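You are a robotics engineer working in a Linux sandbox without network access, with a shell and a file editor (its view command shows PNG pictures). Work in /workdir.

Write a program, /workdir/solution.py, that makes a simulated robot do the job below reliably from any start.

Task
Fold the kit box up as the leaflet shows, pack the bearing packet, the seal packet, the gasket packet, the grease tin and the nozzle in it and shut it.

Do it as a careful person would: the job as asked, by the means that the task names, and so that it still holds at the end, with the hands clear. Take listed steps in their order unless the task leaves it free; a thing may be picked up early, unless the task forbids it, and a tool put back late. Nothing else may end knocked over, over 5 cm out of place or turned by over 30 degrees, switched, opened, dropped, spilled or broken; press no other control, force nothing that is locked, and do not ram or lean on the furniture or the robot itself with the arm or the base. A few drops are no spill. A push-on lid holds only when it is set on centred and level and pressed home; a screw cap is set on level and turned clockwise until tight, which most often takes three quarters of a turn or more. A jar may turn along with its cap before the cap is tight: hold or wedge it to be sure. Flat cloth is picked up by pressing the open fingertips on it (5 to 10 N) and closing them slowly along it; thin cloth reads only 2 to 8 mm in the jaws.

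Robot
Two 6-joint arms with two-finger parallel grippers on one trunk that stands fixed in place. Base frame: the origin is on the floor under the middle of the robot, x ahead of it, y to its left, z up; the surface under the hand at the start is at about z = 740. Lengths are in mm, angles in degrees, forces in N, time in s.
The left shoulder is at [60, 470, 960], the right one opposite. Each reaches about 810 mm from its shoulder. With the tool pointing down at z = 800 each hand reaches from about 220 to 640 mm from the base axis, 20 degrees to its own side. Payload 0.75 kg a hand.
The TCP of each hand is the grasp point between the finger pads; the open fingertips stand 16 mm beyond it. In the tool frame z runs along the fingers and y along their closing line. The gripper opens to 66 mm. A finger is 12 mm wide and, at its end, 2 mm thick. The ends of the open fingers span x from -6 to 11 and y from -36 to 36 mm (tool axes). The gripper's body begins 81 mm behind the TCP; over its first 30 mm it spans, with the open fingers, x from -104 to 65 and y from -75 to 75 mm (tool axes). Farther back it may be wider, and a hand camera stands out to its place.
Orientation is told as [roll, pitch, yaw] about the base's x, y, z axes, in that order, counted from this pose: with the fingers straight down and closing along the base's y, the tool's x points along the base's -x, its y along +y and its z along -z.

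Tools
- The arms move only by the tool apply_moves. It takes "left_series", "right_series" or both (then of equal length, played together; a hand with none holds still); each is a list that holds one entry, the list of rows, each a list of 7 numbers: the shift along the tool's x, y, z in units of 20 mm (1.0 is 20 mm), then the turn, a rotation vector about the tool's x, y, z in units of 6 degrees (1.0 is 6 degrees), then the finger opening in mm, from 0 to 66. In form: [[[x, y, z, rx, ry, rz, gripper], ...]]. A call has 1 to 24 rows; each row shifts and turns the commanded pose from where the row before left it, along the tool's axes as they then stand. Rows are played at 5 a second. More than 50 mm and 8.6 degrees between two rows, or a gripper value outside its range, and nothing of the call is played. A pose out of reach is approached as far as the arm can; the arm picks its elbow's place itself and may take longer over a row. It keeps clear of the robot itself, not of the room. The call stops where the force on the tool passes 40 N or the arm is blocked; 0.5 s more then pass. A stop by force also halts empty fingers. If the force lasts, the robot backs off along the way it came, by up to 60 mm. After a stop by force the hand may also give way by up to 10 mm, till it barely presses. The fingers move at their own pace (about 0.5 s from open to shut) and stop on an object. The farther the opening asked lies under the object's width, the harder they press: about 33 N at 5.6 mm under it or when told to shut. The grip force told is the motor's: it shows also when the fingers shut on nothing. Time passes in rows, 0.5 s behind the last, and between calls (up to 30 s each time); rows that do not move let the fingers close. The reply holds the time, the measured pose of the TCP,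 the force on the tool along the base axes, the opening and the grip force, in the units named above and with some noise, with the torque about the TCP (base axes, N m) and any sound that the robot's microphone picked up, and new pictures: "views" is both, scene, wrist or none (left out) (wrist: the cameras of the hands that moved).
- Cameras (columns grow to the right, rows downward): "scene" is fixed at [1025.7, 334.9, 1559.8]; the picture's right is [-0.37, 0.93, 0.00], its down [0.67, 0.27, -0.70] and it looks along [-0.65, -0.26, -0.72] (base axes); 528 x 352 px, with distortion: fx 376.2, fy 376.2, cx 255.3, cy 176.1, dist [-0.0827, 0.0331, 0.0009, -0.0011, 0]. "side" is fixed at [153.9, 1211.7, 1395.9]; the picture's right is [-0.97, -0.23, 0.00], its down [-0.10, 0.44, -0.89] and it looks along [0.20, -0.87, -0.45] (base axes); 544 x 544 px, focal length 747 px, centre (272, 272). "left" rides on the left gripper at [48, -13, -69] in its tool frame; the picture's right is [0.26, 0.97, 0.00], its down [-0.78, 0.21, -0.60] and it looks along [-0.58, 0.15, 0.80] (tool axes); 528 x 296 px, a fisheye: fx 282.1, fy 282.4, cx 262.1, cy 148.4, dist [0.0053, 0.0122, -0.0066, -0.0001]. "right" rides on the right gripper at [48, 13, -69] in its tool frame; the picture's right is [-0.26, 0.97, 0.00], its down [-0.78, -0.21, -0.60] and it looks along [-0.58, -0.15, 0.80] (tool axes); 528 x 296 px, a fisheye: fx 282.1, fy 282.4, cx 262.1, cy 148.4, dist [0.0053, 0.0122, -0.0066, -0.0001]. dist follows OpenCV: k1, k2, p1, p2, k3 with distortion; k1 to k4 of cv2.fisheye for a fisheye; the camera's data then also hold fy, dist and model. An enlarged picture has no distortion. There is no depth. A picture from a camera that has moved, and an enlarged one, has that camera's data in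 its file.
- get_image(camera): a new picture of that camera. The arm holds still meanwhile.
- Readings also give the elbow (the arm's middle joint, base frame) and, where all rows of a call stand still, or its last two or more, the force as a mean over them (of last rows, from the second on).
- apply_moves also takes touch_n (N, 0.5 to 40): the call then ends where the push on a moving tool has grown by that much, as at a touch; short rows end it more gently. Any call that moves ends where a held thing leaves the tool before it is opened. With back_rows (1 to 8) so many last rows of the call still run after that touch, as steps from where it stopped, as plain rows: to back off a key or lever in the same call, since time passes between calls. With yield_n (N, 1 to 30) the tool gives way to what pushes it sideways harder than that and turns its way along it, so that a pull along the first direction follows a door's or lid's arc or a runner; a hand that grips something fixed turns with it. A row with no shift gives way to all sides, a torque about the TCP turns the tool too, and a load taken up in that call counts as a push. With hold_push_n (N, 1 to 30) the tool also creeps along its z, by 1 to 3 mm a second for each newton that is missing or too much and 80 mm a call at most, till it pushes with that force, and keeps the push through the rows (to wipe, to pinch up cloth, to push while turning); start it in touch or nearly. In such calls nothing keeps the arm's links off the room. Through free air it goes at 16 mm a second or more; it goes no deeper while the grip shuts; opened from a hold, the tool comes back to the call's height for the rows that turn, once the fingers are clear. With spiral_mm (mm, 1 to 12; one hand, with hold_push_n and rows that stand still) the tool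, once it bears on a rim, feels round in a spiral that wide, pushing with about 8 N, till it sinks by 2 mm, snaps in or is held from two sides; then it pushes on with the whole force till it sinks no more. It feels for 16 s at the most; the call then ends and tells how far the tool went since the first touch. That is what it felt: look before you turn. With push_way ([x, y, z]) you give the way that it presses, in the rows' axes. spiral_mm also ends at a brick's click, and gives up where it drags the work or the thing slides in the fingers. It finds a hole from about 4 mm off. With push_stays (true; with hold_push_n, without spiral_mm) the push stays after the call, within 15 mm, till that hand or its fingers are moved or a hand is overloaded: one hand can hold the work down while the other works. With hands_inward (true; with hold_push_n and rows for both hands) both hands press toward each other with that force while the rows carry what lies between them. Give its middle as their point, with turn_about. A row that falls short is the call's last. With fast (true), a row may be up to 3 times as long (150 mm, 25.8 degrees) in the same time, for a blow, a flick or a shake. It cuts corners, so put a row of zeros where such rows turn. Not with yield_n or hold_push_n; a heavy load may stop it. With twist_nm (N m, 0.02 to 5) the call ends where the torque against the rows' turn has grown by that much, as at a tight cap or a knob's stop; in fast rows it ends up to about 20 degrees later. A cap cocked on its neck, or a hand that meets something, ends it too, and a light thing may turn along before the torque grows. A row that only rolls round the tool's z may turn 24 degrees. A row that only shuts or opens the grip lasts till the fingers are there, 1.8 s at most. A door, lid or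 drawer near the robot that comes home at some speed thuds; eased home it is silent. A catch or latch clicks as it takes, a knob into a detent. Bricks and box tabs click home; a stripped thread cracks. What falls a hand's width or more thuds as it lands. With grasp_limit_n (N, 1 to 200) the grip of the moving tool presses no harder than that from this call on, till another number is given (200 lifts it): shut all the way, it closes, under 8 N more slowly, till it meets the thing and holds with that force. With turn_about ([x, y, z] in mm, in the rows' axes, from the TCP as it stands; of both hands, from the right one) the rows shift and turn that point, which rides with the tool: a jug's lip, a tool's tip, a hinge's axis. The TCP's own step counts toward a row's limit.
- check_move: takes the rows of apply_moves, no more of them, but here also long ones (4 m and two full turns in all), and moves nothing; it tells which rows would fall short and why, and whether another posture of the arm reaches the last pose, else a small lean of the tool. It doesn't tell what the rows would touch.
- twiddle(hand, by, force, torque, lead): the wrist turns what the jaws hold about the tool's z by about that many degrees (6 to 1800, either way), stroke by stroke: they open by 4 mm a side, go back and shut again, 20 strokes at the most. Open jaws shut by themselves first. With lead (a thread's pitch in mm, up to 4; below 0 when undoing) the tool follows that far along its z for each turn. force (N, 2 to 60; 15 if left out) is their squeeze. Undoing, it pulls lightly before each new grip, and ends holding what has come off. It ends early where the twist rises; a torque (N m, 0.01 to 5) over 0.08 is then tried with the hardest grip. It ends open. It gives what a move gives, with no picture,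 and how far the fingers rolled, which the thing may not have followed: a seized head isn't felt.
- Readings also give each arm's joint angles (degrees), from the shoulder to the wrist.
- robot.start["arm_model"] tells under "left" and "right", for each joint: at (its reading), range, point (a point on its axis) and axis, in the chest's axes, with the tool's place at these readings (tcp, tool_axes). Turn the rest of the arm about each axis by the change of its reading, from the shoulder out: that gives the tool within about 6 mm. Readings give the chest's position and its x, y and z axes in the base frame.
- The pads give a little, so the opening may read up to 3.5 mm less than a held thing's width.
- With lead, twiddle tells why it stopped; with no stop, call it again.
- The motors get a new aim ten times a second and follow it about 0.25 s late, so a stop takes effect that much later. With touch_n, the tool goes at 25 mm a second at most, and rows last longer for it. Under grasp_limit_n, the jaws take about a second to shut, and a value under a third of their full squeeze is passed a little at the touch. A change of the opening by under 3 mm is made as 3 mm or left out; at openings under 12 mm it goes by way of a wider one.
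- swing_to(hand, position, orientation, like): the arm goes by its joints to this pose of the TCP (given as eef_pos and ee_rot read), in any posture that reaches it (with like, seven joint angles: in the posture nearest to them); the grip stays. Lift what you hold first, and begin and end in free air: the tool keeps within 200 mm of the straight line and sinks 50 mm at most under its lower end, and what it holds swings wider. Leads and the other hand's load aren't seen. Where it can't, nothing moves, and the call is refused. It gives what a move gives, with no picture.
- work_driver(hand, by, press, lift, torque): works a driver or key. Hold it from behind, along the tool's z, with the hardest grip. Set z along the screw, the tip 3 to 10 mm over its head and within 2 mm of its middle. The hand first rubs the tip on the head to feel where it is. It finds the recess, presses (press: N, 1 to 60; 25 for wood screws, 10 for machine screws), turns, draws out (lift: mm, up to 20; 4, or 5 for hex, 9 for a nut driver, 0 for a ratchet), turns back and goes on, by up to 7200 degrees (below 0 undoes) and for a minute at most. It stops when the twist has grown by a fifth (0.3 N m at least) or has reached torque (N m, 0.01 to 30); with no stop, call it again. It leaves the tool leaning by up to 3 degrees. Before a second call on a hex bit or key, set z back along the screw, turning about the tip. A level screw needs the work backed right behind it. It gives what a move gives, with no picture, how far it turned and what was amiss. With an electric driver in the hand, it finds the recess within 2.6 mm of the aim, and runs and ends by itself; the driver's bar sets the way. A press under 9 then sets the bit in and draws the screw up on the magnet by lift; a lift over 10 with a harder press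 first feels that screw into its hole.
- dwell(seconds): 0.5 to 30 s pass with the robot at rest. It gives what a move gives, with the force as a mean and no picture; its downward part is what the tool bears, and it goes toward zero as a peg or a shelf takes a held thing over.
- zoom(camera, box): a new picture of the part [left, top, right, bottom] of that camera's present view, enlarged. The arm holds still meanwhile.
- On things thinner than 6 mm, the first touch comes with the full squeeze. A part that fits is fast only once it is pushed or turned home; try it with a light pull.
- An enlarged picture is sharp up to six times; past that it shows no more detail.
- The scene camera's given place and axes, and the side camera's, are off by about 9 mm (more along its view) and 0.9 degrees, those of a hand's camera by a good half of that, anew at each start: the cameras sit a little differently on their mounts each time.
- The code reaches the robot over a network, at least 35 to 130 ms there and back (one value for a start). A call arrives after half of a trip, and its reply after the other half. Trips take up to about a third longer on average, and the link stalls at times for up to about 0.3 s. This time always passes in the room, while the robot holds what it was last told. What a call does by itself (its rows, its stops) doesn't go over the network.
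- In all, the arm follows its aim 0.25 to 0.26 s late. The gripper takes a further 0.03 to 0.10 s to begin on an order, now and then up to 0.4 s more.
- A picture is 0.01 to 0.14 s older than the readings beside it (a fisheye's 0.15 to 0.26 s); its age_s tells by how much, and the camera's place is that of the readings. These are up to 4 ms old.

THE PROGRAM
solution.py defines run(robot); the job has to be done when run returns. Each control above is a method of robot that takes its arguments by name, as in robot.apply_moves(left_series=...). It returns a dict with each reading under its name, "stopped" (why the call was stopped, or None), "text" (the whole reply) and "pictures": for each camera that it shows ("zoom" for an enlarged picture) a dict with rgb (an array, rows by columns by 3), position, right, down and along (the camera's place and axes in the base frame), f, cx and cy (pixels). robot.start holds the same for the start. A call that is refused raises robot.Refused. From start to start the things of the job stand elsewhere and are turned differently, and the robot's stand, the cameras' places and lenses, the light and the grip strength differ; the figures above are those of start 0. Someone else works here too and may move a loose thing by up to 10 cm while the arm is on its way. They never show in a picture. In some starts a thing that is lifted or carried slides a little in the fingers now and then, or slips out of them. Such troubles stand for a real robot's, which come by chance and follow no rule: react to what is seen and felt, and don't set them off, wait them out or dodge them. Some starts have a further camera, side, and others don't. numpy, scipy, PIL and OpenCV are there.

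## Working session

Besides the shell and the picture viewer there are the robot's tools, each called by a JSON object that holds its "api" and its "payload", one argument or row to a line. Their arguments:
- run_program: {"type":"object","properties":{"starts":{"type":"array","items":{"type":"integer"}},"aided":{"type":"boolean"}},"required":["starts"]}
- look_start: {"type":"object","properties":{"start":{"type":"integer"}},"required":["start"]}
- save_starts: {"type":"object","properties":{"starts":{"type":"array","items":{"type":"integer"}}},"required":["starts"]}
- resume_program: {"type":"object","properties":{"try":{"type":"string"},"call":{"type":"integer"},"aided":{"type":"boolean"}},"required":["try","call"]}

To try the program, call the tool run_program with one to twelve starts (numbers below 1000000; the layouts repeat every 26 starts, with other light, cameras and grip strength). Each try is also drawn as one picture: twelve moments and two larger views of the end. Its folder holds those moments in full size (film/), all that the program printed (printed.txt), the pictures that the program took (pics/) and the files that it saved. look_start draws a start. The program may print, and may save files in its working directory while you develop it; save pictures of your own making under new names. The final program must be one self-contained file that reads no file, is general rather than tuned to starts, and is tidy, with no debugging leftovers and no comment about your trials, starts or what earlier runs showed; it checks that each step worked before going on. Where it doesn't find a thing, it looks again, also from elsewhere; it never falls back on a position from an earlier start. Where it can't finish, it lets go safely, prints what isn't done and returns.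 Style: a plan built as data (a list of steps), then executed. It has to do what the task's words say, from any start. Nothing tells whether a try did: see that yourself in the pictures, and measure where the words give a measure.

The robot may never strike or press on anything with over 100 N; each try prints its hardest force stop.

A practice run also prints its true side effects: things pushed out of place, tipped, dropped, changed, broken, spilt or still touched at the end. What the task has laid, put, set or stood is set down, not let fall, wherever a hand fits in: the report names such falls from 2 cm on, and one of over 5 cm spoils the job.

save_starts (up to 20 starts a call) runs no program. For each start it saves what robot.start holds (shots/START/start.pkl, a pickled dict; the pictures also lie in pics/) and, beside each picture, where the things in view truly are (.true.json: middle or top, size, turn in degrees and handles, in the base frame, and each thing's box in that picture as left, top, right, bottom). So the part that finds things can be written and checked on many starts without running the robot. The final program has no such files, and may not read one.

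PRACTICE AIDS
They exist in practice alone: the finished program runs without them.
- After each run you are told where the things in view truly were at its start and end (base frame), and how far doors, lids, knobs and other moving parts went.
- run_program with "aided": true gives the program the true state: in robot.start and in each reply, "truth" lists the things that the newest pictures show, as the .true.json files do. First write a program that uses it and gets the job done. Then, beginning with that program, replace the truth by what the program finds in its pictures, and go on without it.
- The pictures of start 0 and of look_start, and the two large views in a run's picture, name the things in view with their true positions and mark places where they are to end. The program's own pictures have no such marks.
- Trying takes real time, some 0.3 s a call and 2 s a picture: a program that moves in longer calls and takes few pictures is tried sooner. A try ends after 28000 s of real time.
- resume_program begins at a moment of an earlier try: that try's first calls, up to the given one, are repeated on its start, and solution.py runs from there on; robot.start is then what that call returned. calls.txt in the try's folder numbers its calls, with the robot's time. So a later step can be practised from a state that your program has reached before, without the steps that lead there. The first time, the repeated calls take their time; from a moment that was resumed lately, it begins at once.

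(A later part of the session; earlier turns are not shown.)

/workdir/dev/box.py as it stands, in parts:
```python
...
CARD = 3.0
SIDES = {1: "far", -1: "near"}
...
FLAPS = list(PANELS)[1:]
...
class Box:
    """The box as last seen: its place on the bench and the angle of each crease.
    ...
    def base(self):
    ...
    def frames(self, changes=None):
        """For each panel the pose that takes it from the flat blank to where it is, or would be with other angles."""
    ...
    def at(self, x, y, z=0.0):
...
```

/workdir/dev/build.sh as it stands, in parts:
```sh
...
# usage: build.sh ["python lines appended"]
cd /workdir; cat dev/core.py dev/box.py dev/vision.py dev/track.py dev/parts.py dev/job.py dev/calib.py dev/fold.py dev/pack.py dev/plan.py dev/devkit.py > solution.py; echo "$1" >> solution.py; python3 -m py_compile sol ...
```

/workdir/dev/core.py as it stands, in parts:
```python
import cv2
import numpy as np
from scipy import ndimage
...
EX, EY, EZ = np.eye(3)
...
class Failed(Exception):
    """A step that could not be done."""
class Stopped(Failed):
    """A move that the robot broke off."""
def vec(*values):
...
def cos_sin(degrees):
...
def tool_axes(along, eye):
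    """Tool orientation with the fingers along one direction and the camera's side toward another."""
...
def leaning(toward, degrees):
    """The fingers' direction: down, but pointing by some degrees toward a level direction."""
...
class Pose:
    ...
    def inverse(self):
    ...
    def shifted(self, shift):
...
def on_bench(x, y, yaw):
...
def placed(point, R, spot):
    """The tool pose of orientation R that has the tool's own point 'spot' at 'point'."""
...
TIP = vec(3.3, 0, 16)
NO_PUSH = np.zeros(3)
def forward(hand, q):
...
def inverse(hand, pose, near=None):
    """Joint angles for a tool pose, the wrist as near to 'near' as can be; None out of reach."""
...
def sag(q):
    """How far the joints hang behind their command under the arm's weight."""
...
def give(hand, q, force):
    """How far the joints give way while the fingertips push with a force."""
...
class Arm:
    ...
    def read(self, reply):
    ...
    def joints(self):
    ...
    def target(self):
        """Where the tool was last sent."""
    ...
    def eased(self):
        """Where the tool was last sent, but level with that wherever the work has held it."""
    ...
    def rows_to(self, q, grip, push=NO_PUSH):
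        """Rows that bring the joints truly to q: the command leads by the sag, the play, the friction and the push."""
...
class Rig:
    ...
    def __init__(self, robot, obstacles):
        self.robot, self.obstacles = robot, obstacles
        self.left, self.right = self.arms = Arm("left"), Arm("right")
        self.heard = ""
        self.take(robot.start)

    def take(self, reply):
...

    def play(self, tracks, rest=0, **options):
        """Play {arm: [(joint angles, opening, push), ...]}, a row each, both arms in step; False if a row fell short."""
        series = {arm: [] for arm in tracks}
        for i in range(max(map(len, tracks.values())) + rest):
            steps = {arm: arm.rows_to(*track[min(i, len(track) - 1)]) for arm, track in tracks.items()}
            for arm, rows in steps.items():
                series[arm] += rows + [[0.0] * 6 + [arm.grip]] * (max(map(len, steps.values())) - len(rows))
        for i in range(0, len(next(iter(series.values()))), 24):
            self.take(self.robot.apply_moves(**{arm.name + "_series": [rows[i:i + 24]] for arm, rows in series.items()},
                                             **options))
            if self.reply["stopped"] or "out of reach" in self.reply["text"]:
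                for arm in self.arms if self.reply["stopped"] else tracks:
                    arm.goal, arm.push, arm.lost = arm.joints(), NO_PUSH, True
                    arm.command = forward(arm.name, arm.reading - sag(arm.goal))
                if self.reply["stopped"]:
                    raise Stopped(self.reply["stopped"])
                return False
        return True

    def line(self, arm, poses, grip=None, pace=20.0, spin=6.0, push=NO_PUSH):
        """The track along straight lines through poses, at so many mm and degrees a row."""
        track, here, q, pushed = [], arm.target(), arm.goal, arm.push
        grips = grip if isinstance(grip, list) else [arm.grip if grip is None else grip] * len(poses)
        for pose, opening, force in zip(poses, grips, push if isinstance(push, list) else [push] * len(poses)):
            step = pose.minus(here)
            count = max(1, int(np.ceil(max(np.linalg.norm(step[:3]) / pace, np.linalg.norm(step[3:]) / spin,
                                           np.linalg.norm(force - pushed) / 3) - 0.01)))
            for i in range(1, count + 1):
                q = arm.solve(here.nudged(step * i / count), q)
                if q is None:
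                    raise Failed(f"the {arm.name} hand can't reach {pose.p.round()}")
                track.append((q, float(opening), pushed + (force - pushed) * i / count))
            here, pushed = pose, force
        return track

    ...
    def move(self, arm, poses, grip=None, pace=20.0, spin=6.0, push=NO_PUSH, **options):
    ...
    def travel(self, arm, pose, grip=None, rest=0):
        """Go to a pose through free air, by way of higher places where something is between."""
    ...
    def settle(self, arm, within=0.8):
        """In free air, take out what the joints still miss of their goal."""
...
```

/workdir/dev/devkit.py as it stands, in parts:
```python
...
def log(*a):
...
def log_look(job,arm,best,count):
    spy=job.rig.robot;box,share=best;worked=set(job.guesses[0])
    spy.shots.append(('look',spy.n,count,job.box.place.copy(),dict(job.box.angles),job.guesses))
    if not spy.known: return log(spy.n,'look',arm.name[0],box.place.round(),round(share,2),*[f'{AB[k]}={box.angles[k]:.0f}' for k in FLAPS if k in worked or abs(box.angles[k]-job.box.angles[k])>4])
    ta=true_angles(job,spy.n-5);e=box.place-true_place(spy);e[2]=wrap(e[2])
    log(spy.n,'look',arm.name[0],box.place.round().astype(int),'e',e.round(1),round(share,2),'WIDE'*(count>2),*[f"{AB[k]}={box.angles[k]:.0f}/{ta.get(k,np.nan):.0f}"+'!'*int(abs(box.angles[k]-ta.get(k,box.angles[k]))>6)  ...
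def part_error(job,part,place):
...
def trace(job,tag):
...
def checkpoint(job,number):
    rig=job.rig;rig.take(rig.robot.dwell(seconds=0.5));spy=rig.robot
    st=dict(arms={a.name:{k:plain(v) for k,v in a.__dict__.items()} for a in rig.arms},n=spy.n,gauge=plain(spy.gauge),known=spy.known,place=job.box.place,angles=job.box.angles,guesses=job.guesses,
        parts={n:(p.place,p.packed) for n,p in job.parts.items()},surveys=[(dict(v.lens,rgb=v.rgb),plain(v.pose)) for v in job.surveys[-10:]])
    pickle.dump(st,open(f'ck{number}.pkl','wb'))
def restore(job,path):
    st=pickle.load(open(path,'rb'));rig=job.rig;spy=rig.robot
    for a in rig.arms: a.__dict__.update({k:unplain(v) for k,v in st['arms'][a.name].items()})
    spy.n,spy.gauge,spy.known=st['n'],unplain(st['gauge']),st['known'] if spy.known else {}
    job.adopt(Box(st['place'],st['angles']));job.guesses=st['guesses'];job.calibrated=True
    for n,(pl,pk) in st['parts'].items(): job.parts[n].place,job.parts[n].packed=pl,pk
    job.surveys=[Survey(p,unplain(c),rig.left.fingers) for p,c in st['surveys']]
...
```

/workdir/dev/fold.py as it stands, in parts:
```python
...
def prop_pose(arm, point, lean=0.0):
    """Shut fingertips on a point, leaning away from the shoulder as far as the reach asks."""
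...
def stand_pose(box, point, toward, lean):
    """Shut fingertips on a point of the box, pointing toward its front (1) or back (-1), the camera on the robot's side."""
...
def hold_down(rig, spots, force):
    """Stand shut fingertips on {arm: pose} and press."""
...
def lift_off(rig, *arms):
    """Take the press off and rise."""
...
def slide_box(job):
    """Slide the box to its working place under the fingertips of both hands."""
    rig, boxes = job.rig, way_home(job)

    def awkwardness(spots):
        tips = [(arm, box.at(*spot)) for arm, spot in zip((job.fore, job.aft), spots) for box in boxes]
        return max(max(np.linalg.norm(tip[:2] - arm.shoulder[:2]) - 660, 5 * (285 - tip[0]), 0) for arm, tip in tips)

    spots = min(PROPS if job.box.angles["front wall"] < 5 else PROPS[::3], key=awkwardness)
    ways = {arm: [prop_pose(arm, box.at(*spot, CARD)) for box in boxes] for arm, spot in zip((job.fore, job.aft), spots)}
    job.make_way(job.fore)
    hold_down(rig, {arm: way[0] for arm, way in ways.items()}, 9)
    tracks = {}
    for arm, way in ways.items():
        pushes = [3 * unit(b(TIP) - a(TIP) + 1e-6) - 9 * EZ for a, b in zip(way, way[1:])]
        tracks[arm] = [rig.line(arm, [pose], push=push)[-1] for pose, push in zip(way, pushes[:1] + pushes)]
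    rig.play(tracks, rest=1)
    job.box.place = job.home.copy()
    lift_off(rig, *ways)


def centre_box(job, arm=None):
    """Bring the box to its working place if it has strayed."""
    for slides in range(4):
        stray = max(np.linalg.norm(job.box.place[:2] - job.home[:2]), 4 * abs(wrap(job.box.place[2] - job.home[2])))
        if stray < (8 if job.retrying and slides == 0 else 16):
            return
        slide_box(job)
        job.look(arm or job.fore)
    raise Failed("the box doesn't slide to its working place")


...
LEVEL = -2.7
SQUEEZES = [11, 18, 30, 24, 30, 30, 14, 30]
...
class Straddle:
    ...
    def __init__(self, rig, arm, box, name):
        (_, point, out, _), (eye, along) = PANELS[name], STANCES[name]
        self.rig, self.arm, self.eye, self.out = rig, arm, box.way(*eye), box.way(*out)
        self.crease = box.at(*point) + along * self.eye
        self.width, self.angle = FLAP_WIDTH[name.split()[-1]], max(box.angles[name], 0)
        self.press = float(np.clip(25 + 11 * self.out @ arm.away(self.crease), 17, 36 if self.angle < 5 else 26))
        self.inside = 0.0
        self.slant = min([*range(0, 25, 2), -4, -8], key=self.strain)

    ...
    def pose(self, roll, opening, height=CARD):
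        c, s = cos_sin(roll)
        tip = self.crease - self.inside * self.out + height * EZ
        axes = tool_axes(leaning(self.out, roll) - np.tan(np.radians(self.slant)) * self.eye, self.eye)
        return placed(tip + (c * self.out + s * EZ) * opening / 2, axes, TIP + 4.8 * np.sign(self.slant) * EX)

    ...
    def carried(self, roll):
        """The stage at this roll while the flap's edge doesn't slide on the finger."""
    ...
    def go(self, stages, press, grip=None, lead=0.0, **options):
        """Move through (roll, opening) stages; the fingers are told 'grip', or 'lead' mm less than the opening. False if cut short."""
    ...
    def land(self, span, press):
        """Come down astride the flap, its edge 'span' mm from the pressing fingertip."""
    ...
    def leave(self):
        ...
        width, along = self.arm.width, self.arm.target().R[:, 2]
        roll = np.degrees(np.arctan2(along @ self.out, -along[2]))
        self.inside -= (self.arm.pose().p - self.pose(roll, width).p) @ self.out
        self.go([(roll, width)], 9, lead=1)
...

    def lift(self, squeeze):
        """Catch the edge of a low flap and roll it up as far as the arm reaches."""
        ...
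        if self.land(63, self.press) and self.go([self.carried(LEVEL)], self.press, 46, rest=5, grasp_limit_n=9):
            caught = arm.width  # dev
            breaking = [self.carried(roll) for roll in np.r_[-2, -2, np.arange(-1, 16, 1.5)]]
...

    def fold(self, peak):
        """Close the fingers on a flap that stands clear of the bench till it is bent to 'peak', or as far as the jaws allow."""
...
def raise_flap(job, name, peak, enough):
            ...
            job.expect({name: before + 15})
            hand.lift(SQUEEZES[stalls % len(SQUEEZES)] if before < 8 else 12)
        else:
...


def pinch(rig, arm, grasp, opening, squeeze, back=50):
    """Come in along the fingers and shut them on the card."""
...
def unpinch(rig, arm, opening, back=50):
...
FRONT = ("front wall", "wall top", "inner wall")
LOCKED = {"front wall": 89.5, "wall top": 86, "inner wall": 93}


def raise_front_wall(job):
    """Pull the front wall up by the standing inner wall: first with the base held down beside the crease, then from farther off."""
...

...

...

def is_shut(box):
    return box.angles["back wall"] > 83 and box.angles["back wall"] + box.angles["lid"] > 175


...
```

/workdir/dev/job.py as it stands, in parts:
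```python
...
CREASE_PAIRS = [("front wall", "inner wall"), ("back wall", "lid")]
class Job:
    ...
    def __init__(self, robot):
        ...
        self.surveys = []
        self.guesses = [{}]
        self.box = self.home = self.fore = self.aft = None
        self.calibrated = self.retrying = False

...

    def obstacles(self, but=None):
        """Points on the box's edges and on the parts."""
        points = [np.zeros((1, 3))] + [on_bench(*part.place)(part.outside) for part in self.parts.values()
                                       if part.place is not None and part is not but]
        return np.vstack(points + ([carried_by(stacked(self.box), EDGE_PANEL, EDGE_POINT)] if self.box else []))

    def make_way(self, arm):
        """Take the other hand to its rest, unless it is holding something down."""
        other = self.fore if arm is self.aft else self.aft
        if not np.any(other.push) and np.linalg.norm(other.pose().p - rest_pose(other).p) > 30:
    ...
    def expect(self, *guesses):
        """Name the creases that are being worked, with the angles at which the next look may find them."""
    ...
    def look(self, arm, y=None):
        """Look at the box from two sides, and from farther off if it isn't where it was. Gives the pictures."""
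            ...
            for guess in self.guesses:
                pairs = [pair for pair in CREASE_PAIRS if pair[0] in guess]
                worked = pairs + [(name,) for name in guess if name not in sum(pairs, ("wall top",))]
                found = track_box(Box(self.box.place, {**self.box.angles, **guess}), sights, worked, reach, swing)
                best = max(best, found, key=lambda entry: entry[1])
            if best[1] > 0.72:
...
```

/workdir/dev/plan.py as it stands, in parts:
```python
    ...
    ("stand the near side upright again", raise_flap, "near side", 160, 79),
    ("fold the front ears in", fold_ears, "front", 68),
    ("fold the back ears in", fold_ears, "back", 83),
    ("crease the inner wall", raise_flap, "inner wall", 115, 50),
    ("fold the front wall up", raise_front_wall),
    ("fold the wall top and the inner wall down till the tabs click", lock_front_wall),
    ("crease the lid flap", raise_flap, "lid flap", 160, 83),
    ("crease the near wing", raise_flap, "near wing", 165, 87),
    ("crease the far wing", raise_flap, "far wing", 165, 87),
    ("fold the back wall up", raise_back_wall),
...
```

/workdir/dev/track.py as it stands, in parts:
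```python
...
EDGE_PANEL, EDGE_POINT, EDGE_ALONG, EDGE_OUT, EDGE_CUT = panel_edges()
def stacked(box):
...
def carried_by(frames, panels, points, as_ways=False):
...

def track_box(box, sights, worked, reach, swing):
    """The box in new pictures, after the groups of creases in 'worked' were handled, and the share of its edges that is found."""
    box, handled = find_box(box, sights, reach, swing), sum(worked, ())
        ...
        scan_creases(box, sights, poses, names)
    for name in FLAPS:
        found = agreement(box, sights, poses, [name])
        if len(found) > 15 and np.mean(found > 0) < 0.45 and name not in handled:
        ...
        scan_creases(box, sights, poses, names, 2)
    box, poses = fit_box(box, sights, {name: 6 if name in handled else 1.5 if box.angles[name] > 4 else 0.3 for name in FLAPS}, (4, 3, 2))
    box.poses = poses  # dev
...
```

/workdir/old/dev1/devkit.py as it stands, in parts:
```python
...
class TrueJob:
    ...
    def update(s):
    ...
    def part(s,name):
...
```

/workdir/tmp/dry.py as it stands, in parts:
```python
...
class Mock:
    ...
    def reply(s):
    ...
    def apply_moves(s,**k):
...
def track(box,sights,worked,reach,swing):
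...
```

```bash
cd /workdir; cp -r dev tmp/dev_058; python3 - <<'E'
import re
def sub(f,a,b,n=1):
    s=open(f).read();assert s.count(a)>=1,(f,a);assert n==0 or s.count(a)==n,(f,a,s.count(a));open(f,'w').write(s.replace(a,b))
def between(f,a,b,new):
    s=open(f).read();i=s.index(a);j=s.index(b,i+1) if b else len(s);open(f,'w').write(s[:i]+new+s[j:])
# ---- core
f='dev/core.py'
sub(f,"import cv2\n","import re\n\nimport cv2\n")
sub(f,'''        self.heard = ""
        self.take(robot.start)''','''        self.heard, self.carrying = "", False
        self.take(robot.start)''')
between(f,"    def play(self","    def line(self",'''    def play(self, tracks, rest=0, **options):
        """Play {arm: [(joint angles, opening, push), ...]}, a row each, both arms in step; False if a row fell short.

        Card that springs out of the fingers stops the robot as a lost load would; then the rest is played anew."""
        series, stages = {arm: [] for arm in tracks}, []
        for i in range(max(map(len, tracks.values())) + rest):
            steps = {arm: arm.rows_to(*track[min(i, len(track) - 1)]) for arm, track in tracks.items()}
            stages += [i] * max(map(len, steps.values()))
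            for arm, rows in steps.items():
                series[arm] += rows + [[0.0] * 6 + [arm.grip]] * (len(stages) - len(series[arm]) - len(rows))
        for i in range(0, len(stages), 24):
            self.take(self.robot.apply_moves(**{arm.name + "_series": [rows[i:i + 24]] for arm, rows in series.items()},
                                             **options))
            stop = self.reply["stopped"]
            if stop or "out of reach" in self.reply["text"]:
                pushing = {arm: [(arm.goal, arm.grip, arm.push)] for arm in self.arms if np.any(arm.push)}
                for arm in self.arms if stop else tracks:
                    arm.goal, arm.push, arm.lost = arm.joints(), NO_PUSH, True
                    arm.command = forward(arm.name, arm.reading - sag(arm.goal))
                if not stop:
                    return False
                if self.carrying or "left the tool" not in stop:
                    raise Stopped(stop)
                row = re.search(r"row (\\d+)", stop)
                done = stages[min(i + (int(row.group(1)) if row else 24), len(stages)) - 1]
                return self.play({**pushing, **{arm: track[min(done, len(track) - 1):] for arm, track in tracks.items()}},
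                                 max(rest, 1), **options)
        return True

''')
# ---- job
f='dev/job.py'
sub(f,"        self.guesses = [{}]\n        self.box = self.home","        self.guesses, self.finished = [{}], set()\n        self.box = self.home")
between(f,"    def obstacles(self","    def make_way",'''    def obstacles(self, but=None):
        """Points on the parts, and on the box's edges as they were seen and as they are expected."""
        points = [np.zeros((1, 3))] + [on_bench(*part.place)(part.outside) for part in self.parts.values()
                                       if part.place is not None and part is not but]
        for guess in self.guesses + [{}] * (self.guesses != [{}]) if self.box else []:
            points.append(carried_by(stacked(Box(self.box.place, {**self.box.angles, **guess})), EDGE_PANEL, EDGE_POINT))
        return np.vstack(points)

''')
sub(f,'''                pairs = [pair for pair in CREASE_PAIRS if pair[0] in guess]
                worked = pairs + [(name,) for name in guess if name not in sum(pairs, ("wall top",))]
                found = track_box(Box(self.box.place, {**self.box.angles, **guess}), sights, worked, reach, swing)
''','''                loose = [name for name in FLAPS if name not in self.finished and name != "wall top"]
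                pairs = [pair for pair in CREASE_PAIRS if pair[0] in guess and pair[0] in loose]
                worked = pairs + [(name,) for name in loose if name in guess and name not in sum(pairs, ())]
                found = track_box(Box(self.box.place, {**self.box.angles, **guess}), sights, loose, worked, reach, swing)
''')
f='dev/track.py'
sub(f,'''def track_box(box, sights, worked, reach, swing):
    """The box in new pictures, after the groups of creases in 'worked' were handled, and the share of its edges that is found."""''',
'''def track_box(box, sights, loose, worked, reach, swing):
    """The box in new pictures and the share of its edges that is found. Only the 'loose' creases may have moved, most of all
    the groups of them in 'worked'."""''')
sub(f,'''    for name in FLAPS:
        found = agreement''','''    for name in loose:
        found = agreement''')
sub(f,"else 0.3 for name in FLAPS}","else 0.3 for name in loose}")
f='dev/devkit.py'
sub(f,"guesses=job.guesses,\n","guesses=job.guesses,finished=job.finished,\n")
sub(f,"job.guesses=st['guesses'];","job.guesses=st['guesses'];job.finished=st.get('finished',set());")
sub(f,"if k in worked or abs(box.angles[k]-ta.get(k,job.box.angles[k]))>4]","if k in worked or abs(box.angles[k]-ta.get(k,job.box.angles[k]))>6]")
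# ---- fold
f='dev/fold.py'
sub(f,'''    rig.play(tracks, rest=1)
    job.box.place = job.home.copy()''','''    rig.play(tracks, rest=1)
    for _ in range(2):
        misses = {arm: (way[-1](TIP) - arm.pose()(TIP)) * (1, 1, 0) for arm, way in ways.items()}
        log("   slide miss", *[miss[:2].round() for miss in misses.values()])  # dev
        if max(map(np.linalg.norm, misses.values())) > 5:
            rig.play({arm: rig.line(arm, [way[-1]], push=arm.push + np.clip(misses[arm] / 6, -2, 2)) for arm, way in ways.items()}, rest=2)
    job.box.place = job.home.copy()''')
sub(f,"for slides in range(4):","for slides in range(6):")
sub(f,"17, 36 if self.angle < 5 else 26))\n        self.inside = 0.0","17, 33 if self.angle < 5 else 26))\n        self.inside = self.bias = 0.0")
sub(f,'''        c, s = cos_sin(roll)
        tip = self.crease - self.inside * self.out + height * EZ
        axes = tool_axes(leaning(self.out, roll) -''','''        c, s = cos_sin(roll + self.bias)
        tip = self.crease - self.inside * self.out + height * EZ
        axes = tool_axes(leaning(self.out, roll + self.bias) -''')
sub(f,"roll = np.degrees(np.arctan2(along @ self.out, -along[2]))\n","roll = np.degrees(np.arctan2(along @ self.out, -along[2])) - self.bias\n")
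between(f,"    def lift(self, squeeze)","            caught = arm.width",'''    def catch(self):
        """Close the fingers on the flap's edge. If they miss it, roll toward the finger that slid and try again."""
        for _ in range(4):
            if not self.go([self.carried(LEVEL)], self.press, 46, rest=5, grasp_limit_n=9):
                return False
            if self.arm.width > 53:
                return True
            slid = (self.arm.pose().p - self.pose(LEVEL, self.arm.width).p) @ self.out
            log("   missed", round(self.bias, 1), self.arm.width, "slid", round(slid))  # dev
            self.go([(LEVEL, 66)], 9, rest=2)
            self.bias += 1.4 if slid > 11 else -1.4
            self.go([(LEVEL, 66)], self.press)
        return False

    def lift(self, squeeze):
        """Catch the edge of a low flap and roll it up as far as the arm reaches."""
        arm = self.arm
        if self.land(63, self.press) and self.catch():
''')
sub(f,"hand.lift(SQUEEZES[stalls % len(SQUEEZES)] if before < 8 else 12)","hand.lift(SQUEEZES[stalls % len(SQUEEZES)])")
between(f,"def raise_front_wall","def is_shut","@@FRONT@@")
between(f,"def is_shut",None,"@@SHUT@@")
s=open(f).read()
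s=s.replace("@@FRONT@@",'''def crease_wall_top(job):
    """Press the inner wall flat back onto the front wall, which makes the crease between that and the wall's top give."""
    rig, box, arm = job.rig, job.box, job.fore

    def pose(top, inner):
        point = box.frames({"wall top": top, "inner wall": inner})["inner wall"](vec(0, 170.3, 0))
        return stand_pose(box, box.base().inverse()(point), -1, 16)

    centre_box(job)
    job.make_way(job.aft)
    hold_down(rig, {job.aft: prop_pose(job.aft, box.at(0, -110, CARD))}, 16)
    way = [pose(0, inner) for inner in np.linspace(box.angles["inner wall"] - 22, 152, 12)]
    job.expect({"wall top": 9, "inner wall": 85})
    rig.travel(arm, way[0].shifted(box.way(0, 15, 50)), 0)
    rig.move(arm, way[0], pace=12)
    rig.move(arm, way[1:], push=box.way(0, -1, -1))
    rig.move(arm, pose(28, 154), pace=3, push=-22 * EZ, rest=3)
    trace(job, "flat")  # dev
    rig.move(arm, [arm.target()] + way[::-2] + [way[0].shifted(box.way(0, 15, 50))])
    lift_off(rig, job.aft)
    job.look(arm)


def raise_front_wall(job):
    """Pull the front wall up by the standing inner wall: first with the base held down beside the crease, then from farther off."""
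    rig, box, arm = job.rig, job.box, job.fore

    def pose(wall, slope):
        frame = box.frames({"front wall": wall, "inner wall": slope - box.angles["wall top"] - wall})["inner wall"]
        return placed(frame(vec(0, 157, CARD / 2)), tool_axes(frame.R @ vec(wall / 200, -1, 0), box.way(-1, 0)), TIP)

    if box.angles["front wall"] < 33:
        centre_box(job)
        start = box.angles["front wall"], min(sum(box.angles[name] for name in FRONT), 112)
        grasp = pose(*start)
        rig.travel(arm, grasp.shifted(-50 * grasp.R[:, 2]), 50)
        rig.move(arm, grasp, pace=12)
        job.expect({"front wall": 38, "inner wall": 65})
        if start[0] < 8:
            hold_down(rig, {job.aft: prop_pose(job.aft, box.at(0, 15, CARD), 20)}, 28)
            rig.move(arm, grasp, 0, rest=2, grasp_limit_n=30)
            way, start = np.linspace((start[0], min(start[1], 86)), (45, 90), 12), (22, 90)
            pulls = [np.interp(wall, (0, 8, 20, 40), (0, 7, 7, 2)) * EZ for wall, _ in way]
            rig.move(arm, [pose(*stage) for stage in way], push=pulls, rest=1)
            rig.move(arm, pose(*start))
            lift_off(rig, job.aft)
        hold_down(rig, {job.aft: prop_pose(job.aft, box.at(0, -130, CARD))}, 22)
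        rig.move(arm, arm.target(), 0, rest=2, grasp_limit_n=20)
        rig.move(arm, [pose(*stage).shifted(-2 * EZ) for stage in np.linspace(start, (90, 124), 14)[1:]], push=box.way(0, -2), rest=1)
        trace(job, "raised")  # dev
        rig.move(arm, [pose(*stage) for stage in np.linspace((90, 124), (46, 108), 6)[1:]])
        unpinch(rig, arm, 44, 40)
        lift_off(rig, job.aft)
        job.look(arm)
    if box.angles["front wall"] < 30:
        raise Failed("the front wall doesn't stay up")


def roll_wall_over(job, x):
    """Push the inner wall over the ears with one finger, then close the other on the front wall and squeeze the two together."""
    rig, box, arm = job.rig, job.box, job.fore
    axes = tool_axes(-EZ, box.way(-1, 0))

    def pose(stage):
        tip = box.frames(dict(zip(FRONT, stage)))["inner wall"](vec(x, 169, 0))
        return placed(tip + box.way(0, stage[3] / 2), axes, TIP)

    last = [box.angles[name] for name in FRONT] + [66]
    rig.travel(arm, pose(last).shifted(box.way(0, 25, 45)), 66)
    rig.move(arm, pose(last).shifted(box.way(0, 25)))
    for stage, push in (((74, 14, max(last[1] + last[2] + 6, 76), 66), (0, -0.6, -1)), ((79, 22, 100, 62), (0, 0, -3)),
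                        ((86, 35, 105, 36), (0, 0, -4)), ((90, 55, 102, 24), (0, 0, -4))):
        way, last = np.linspace(last, stage, 9)[1:], stage
        rig.move(arm, [pose(each) for each in way], list(way[:, 3]), push=box.way(*push), rest=1, grasp_limit_n=30)
        trace(job, str(np.round(stage)))  # dev
    for opening, height in ((22, 22), (16, 20), (11, 19), (9, 18)):
        grasp = placed(box.at(x, 83 - opening / 2, height), axes, TIP)
        rig.move(arm, grasp, opening - 7, pace=2, push=-6 * EZ, rest=2, grasp_limit_n=200)
    for _ in range(4):
        trace(job, "squeezed")  # dev
        if arm.width < 10.5:
            break
        rig.move(arm, grasp, arm.width + 6, push=-9 * EZ, rest=3)
        rig.move(arm, grasp, 0, push=-9 * EZ, rest=4)
    if not 6 < arm.width < 15:
        raise Failed("the inner wall hasn't come down over the ears")


def press_tabs_home(job):
    """Press on the doubled wall's top with one hand while the other squeezes and loosens it, till the tabs click."""
    rig, box, fore, aft = job.rig, job.box, job.fore, job.aft
    axes, seen_at, crest, landed = tool_axes(leaning(box.way(1, 0.35), 28), box.way(0.35, -1)), fore.pose().p, 79.0, False
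    hold, rig.heard = fore.eased(), ""
    rig.travel(aft, placed(box.at(-88, 36, 103), axes, TIP), 0)
    rig.move(fore, hold, 15, rest=2, grasp_limit_n=5)
    rig.move(fore, hold, 0, rest=8, grasp_limit_n=5)
    for press in (30, 32, 34, 29, 35, 32, 35, 32):
        try:
            if not landed:
                top = placed(box.at(-68, crest + (fore.pose().p - seen_at) @ box.way(0, 1), 51), axes, TIP)
                rig.move(aft, top.shifted(10 * EZ), pace=10)
                rig.settle(aft)
                rig.move(aft, top, pace=3, rest=1)
            for force in (12, press):
                rig.move(aft, top, push=-force * EZ, rest=3)
                across, height = (aft.pose()(TIP) - top(TIP)) @ np.column_stack([box.way(0, 1), EZ])
                landed = height > -6
                if not landed:
                    crest += 2.5 if across < 0 else -2.5
                    rig.move(aft, [aft.eased(), aft.eased().shifted(12 * EZ)], rest=1)
                    break
            trace(job, f"pressed {crest}")  # dev
            for opening, squeeze in ((0, 30), (14, 5)) if landed else ():
                rig.move(fore, hold, opening, rest=5, grasp_limit_n=squeeze)
                trace(job, f"grip {opening}")  # dev
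        except Stopped:
            pass
        if "click" in rig.heard:
            break
    rig.move(aft, [aft.eased(), aft.eased().shifted(17 * EZ)], rest=1)
    rig.move(fore, hold, 24, rest=2)
    lift_off(rig, fore, aft)


def lock_front_wall(job):
    """Fold the wall's top and the inner wall down over the ears, and lock the tabs in the base."""
    rig, box = job.rig, job.box
    job.finished |= set(TRAY)
    if box.angles["front wall"] < 85:
        centre_box(job)
        job.make_way(job.aft)
        hold_down(rig, {job.aft: prop_pose(job.aft, box.at(0, -110, CARD))}, 22)
        sprung = {"front wall": 50, "wall top": 20, "inner wall": 68, **{name: box.angles[name] for name in TRAY}}
        try:
            roll_wall_over(job, 45)
            lift_off(rig, job.aft)
            box.angles.update(TRAY, **dict(zip(FRONT, (91, 59, 121))))
            job.finished |= set(FRONT)
            job.look(job.aft, -110)
            press_tabs_home(job)
            if "click" not in rig.heard:
                raise Failed("the tabs haven't clicked")
        finally:
            job.finished -= set(FRONT)
            box.angles.update(sprung)
            job.expect({**LOCKED, **TRAY}, sprung)
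        job.look(job.fore)
    if box.angles["front wall"] < 85:
        raise Failed("the front wall hasn't locked")
    box.angles.update(LOCKED)
    job.finished |= set(FRONT)


# ---------------------------------------------------------------- the back wall and the lid

def on_lid(box, wall, lid, back, lean=25):
    """Steep shut fingers with their tips on the lid's outside, so far from its crease."""
    return stand_pose(box, box.base().inverse()(box.frames({"back wall": wall, "lid": lid})["lid"](vec(-25, -129 - back, 0))), 1, lean)


def behind_lid(box, wall, lid, off=0.0):
    """Steep shut fingers behind the lid's end, or on its top once it leans forward."""
    edge = box.frames({"back wall": wall, "lid": lid})["lid"](vec(-25, -282.6, -2 - off))
    c, s = cos_sin(max(wall + lid, 90))
    return stand_pose(box, box.base().inverse()(edge) + 28 * vec(0, c, -s), 1, 25)


def reach_behind(job, pose):
    job.rig.travel(job.aft, pose.shifted(job.box.way(0, -30, 90)), 0)
    job.rig.move(job.aft, [pose.shifted(job.box.way(0, -30, -5)), pose])


def push_lid(job, *corners, **options):
    """Lead the lid from behind along straight lines through (back wall, lid) angles."""
    way = [stage for a, b in zip(corners, corners[1:]) for stage in np.linspace(a, b, int(np.abs(np.subtract(b, a)).sum() / 5.5) + 2)[1:]]
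    job.rig.move(job.aft, [behind_lid(job.box, *stage) for stage in way], **options)


def raise_back_wall(job):
    """Hold the tray down, lift the lid by its near wing, then push it from behind till the back wall stands and the lid's crease gives."""
    rig, box, arm = job.rig, job.box, job.aft

    def pose(wall, lid):
        frame = box.frames({"back wall": wall, "lid": lid})["near wing"]
        return placed(frame(vec(-100, -225, CARD / 2)), tool_axes(leaning(box.way(0, 1), 40 - 0.5 * (wall + lid)), box.way(0, -1)), TIP)

    job.finished |= {"lid flap", "near wing", "far wing"}
    if box.angles["back wall"] < 10:
        centre_box(job, arm)
    job.make_way(job.fore)
    hold_down(rig, {job.fore: stand_pose(box, (45, 27, CARD), -1, 20)}, 22)
    if box.angles["back wall"] < 20:
        job.expect({"back wall": 25, "lid": 0})
        pinch(rig, arm, pose(box.angles["back wall"], box.angles["lid"]), 36, 14, 55)
        pulls = [np.interp(i, (0, 1, 6), (1, 2.5, 0.7)) * EZ for i in range(13)]
        rig.move(arm, [pose(wall, 3) for wall in np.linspace(box.angles["back wall"], 66, 14)[1:]], push=pulls, rest=1)
        trace(job, "lifted")  # dev
        rig.move(arm, [pose(wall, 0) for wall in np.linspace(66, 30, 7)[1:]])
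        unpinch(rig, arm, 30, 55)
        job.look(arm)
        if box.angles["back wall"] < 12:
            raise Failed("the back wall's crease hasn't given")
    reach_behind(job, behind_lid(box, box.angles["back wall"], box.angles["lid"]))
    job.expect({"back wall": 35, "lid": 9})
    push_lid(job, (box.angles["back wall"], box.angles["lid"]), (90, 0), rest=1)
    push_lid(job, (90, 0), (90, 28), push=box.way(0, 2), rest=1)
    trace(job, "broken")  # dev
    push_lid(job, (90, 28), (90, 8), (40, 6))
    rig.move(arm, [arm.target().shifted(box.way(0, -25)), arm.target().shifted(box.way(0, -30, 70))])
    box.angles.update(job.guesses[0])
    lift_off(rig, job.fore)
    job.look(arm)
    if box.angles["back wall"] < 20:
        raise Failed("the back wall doesn't stay up")


''').replace("@@SHUT@@",'''def lid_gap(box):
    """The degrees that the lid lacks of lying level."""
    return 180 - box.angles["back wall"] - box.angles["lid"]


def lower_lid(job):
    """Bring the lid down from behind till the wings are in, while the other hand keeps the box from sliding."""
    rig, box, aft = job.rig, job.box, job.aft
    wall, lid = box.angles["back wall"], box.angles["lid"]
    if lid < 35:
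        reach_behind(job, behind_lid(box, wall, lid))
        push_lid(job, (wall, lid), (88, max(lid, 10)), (88, 58), rest=1)
    else:
        way = [on_lid(box, angle, 0, -6, 35) for angle in np.linspace(wall - 8, 92, 9)]
        reach_behind(job, way[0].shifted(5 * EZ))
        rig.move(aft, way, push=box.way(0, 1.5), rest=1)
        rig.move(aft, [on_lid(box, 90, 64, back, 35) for back in (2, 15, 45)] + [behind_lid(box, 88, 66)], pace=7, rest=1)


def tuck_flap(job):
    """Bend the lid's flap back with one hand and lower the lid with the other, till the flap's edge is behind the front wall."""
    rig, box, fore, aft = job.rig, job.box, job.fore, job.aft

    def pose(lid, flap, down):
        point = box.frames({"back wall": 88, "lid": lid - 2.3, "lid flap": flap})["lid flap"](vec(20, -282.6 - down, 0))
        return stand_pose(box, box.base().inverse()(point), -1, 52)

    rig.move(fore, [fore.eased(), stand_pose(box, (20, 102, 74), -1, 52), stand_pose(box, (20, 102, 92), -1, 52)])
    push_lid(job, (88, 64), (88, 72.5), rest=1)
    if aft.pose().p[2] > aft.target().p[2] + 14:
        raise Failed("the wings don't go in")
    rig.move(fore, [pose(72.5, flap, 27) for flap in np.linspace(box.angles["lid flap"] - 12, 112, 6)], pace=8, rest=1)
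    trace(job, "tucked")  # dev
    way = np.linspace((72.5, 112, 27), (83, 108, 19), 7)[1:]
    rig.play({fore: rig.line(fore, [pose(*stage) for stage in way]), aft: rig.line(aft, [behind_lid(box, 88, stage[0]) for stage in way])}, rest=1)
    trace(job, "entered")  # dev
    rig.move(fore, stand_pose(box, (20, 120, 92), -1, 52))
    if aft.pose().p[2] > aft.target().p[2] + 14:
        raise Failed("the flap doesn't go in")


def shut_lid(job):
    """Lower the lid, tuck its flap in and press it home; see that it stays shut with the hands clear."""
    rig, box, fore, aft = job.rig, job.box, job.fore, job.aft
    if lid_gap(box) > 3:
        job.make_way(fore)
        try:
            if lid_gap(box) > 15:
                hold_down(rig, {fore: stand_pose(box, (20, 77, 51), -1, 52)}, 6)
                lower_lid(job)
                trace(job, "half")  # dev
                tuck_flap(job)
            else:
                rig.travel(aft, behind_lid(box, 88, 70), 0)
            for press in (3, 8):
                rig.move(aft, behind_lid(box, 89, 91, -2), pace=4, push=-press * EZ, rest=2)
            trace(job, "home")  # dev
            rig.move(aft, [aft.eased(), aft.eased().shifted(20 * EZ)], pace=3)
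            lift_off(rig, aft)
        finally:
            job.expect({"back wall": 88, "lid": 91}, {"back wall": 50, "lid": 53})
        job.look(fore, 0)
    if lid_gap(box) > 3:
        raise Failed("the lid isn't shut")
''').replace('''LOCKED = {"front wall": 89.5, "wall top": 86, "inner wall": 93}''','''LOCKED = {"front wall": 89.5, "wall top": 87, "inner wall": 92}
TRAY = {**{f"{word} {name}": 89.5 for word in SIDES.values() for name in ("side", "front ear")}, "near back ear": 87, "far back ear": 87}''')
open(f,'w').write(s)
# ---- plan
f='dev/plan.py'
sub(f,'fold_ears, "front", 68)','fold_ears, "front", 82)')
sub(f,'''raise_flap, "inner wall", 115, 50),
''','''raise_flap, "inner wall", 125, 55),
    ("crease the wall top", crease_wall_top),
''')
sub(f,'"lid flap", 160, 83','"lid flap", 142, 70')
sub(f,'"near wing", 165, 87','"near wing", 162, 85.5');sub(f,'"far wing", 165, 87','"far wing", 162, 85.5')
E
grep -n "is_shut\|floor" dev/*.py | head -30
```

```text
dev/parts.py:81:    def match(self, part, near, reach, step, floor, yaws):
dev/parts.py:83:        eye, half, level = self.pose.p, int(54 / step), floor + part.shape[:, 2].mean()
dev/parts.py:88:            corners = on_bench(*near, yaw)(part.shape + floor * EZ)
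dev/parts.py:99:    def fit_part(self, part, near, floor):
dev/parts.py:100:        scores = np.array(list(self.match(part, near, 16, 1.0, floor, part.yaws())))
dev/parts.py:104:    def find_part(self, part, middle, reach, floor=0.0):
dev/parts.py:107:        votes = next(self.match(part, middle[:2], reach, step, floor, [0]))
dev/parts.py:111:                found.append(self.fit_part(part, middle[:2] + vec(i, j) * step - reach, floor))
dev/parts.py:114:        return self.fit_part(part, place[:2], floor) if score > 0.4 else (score, place)
```

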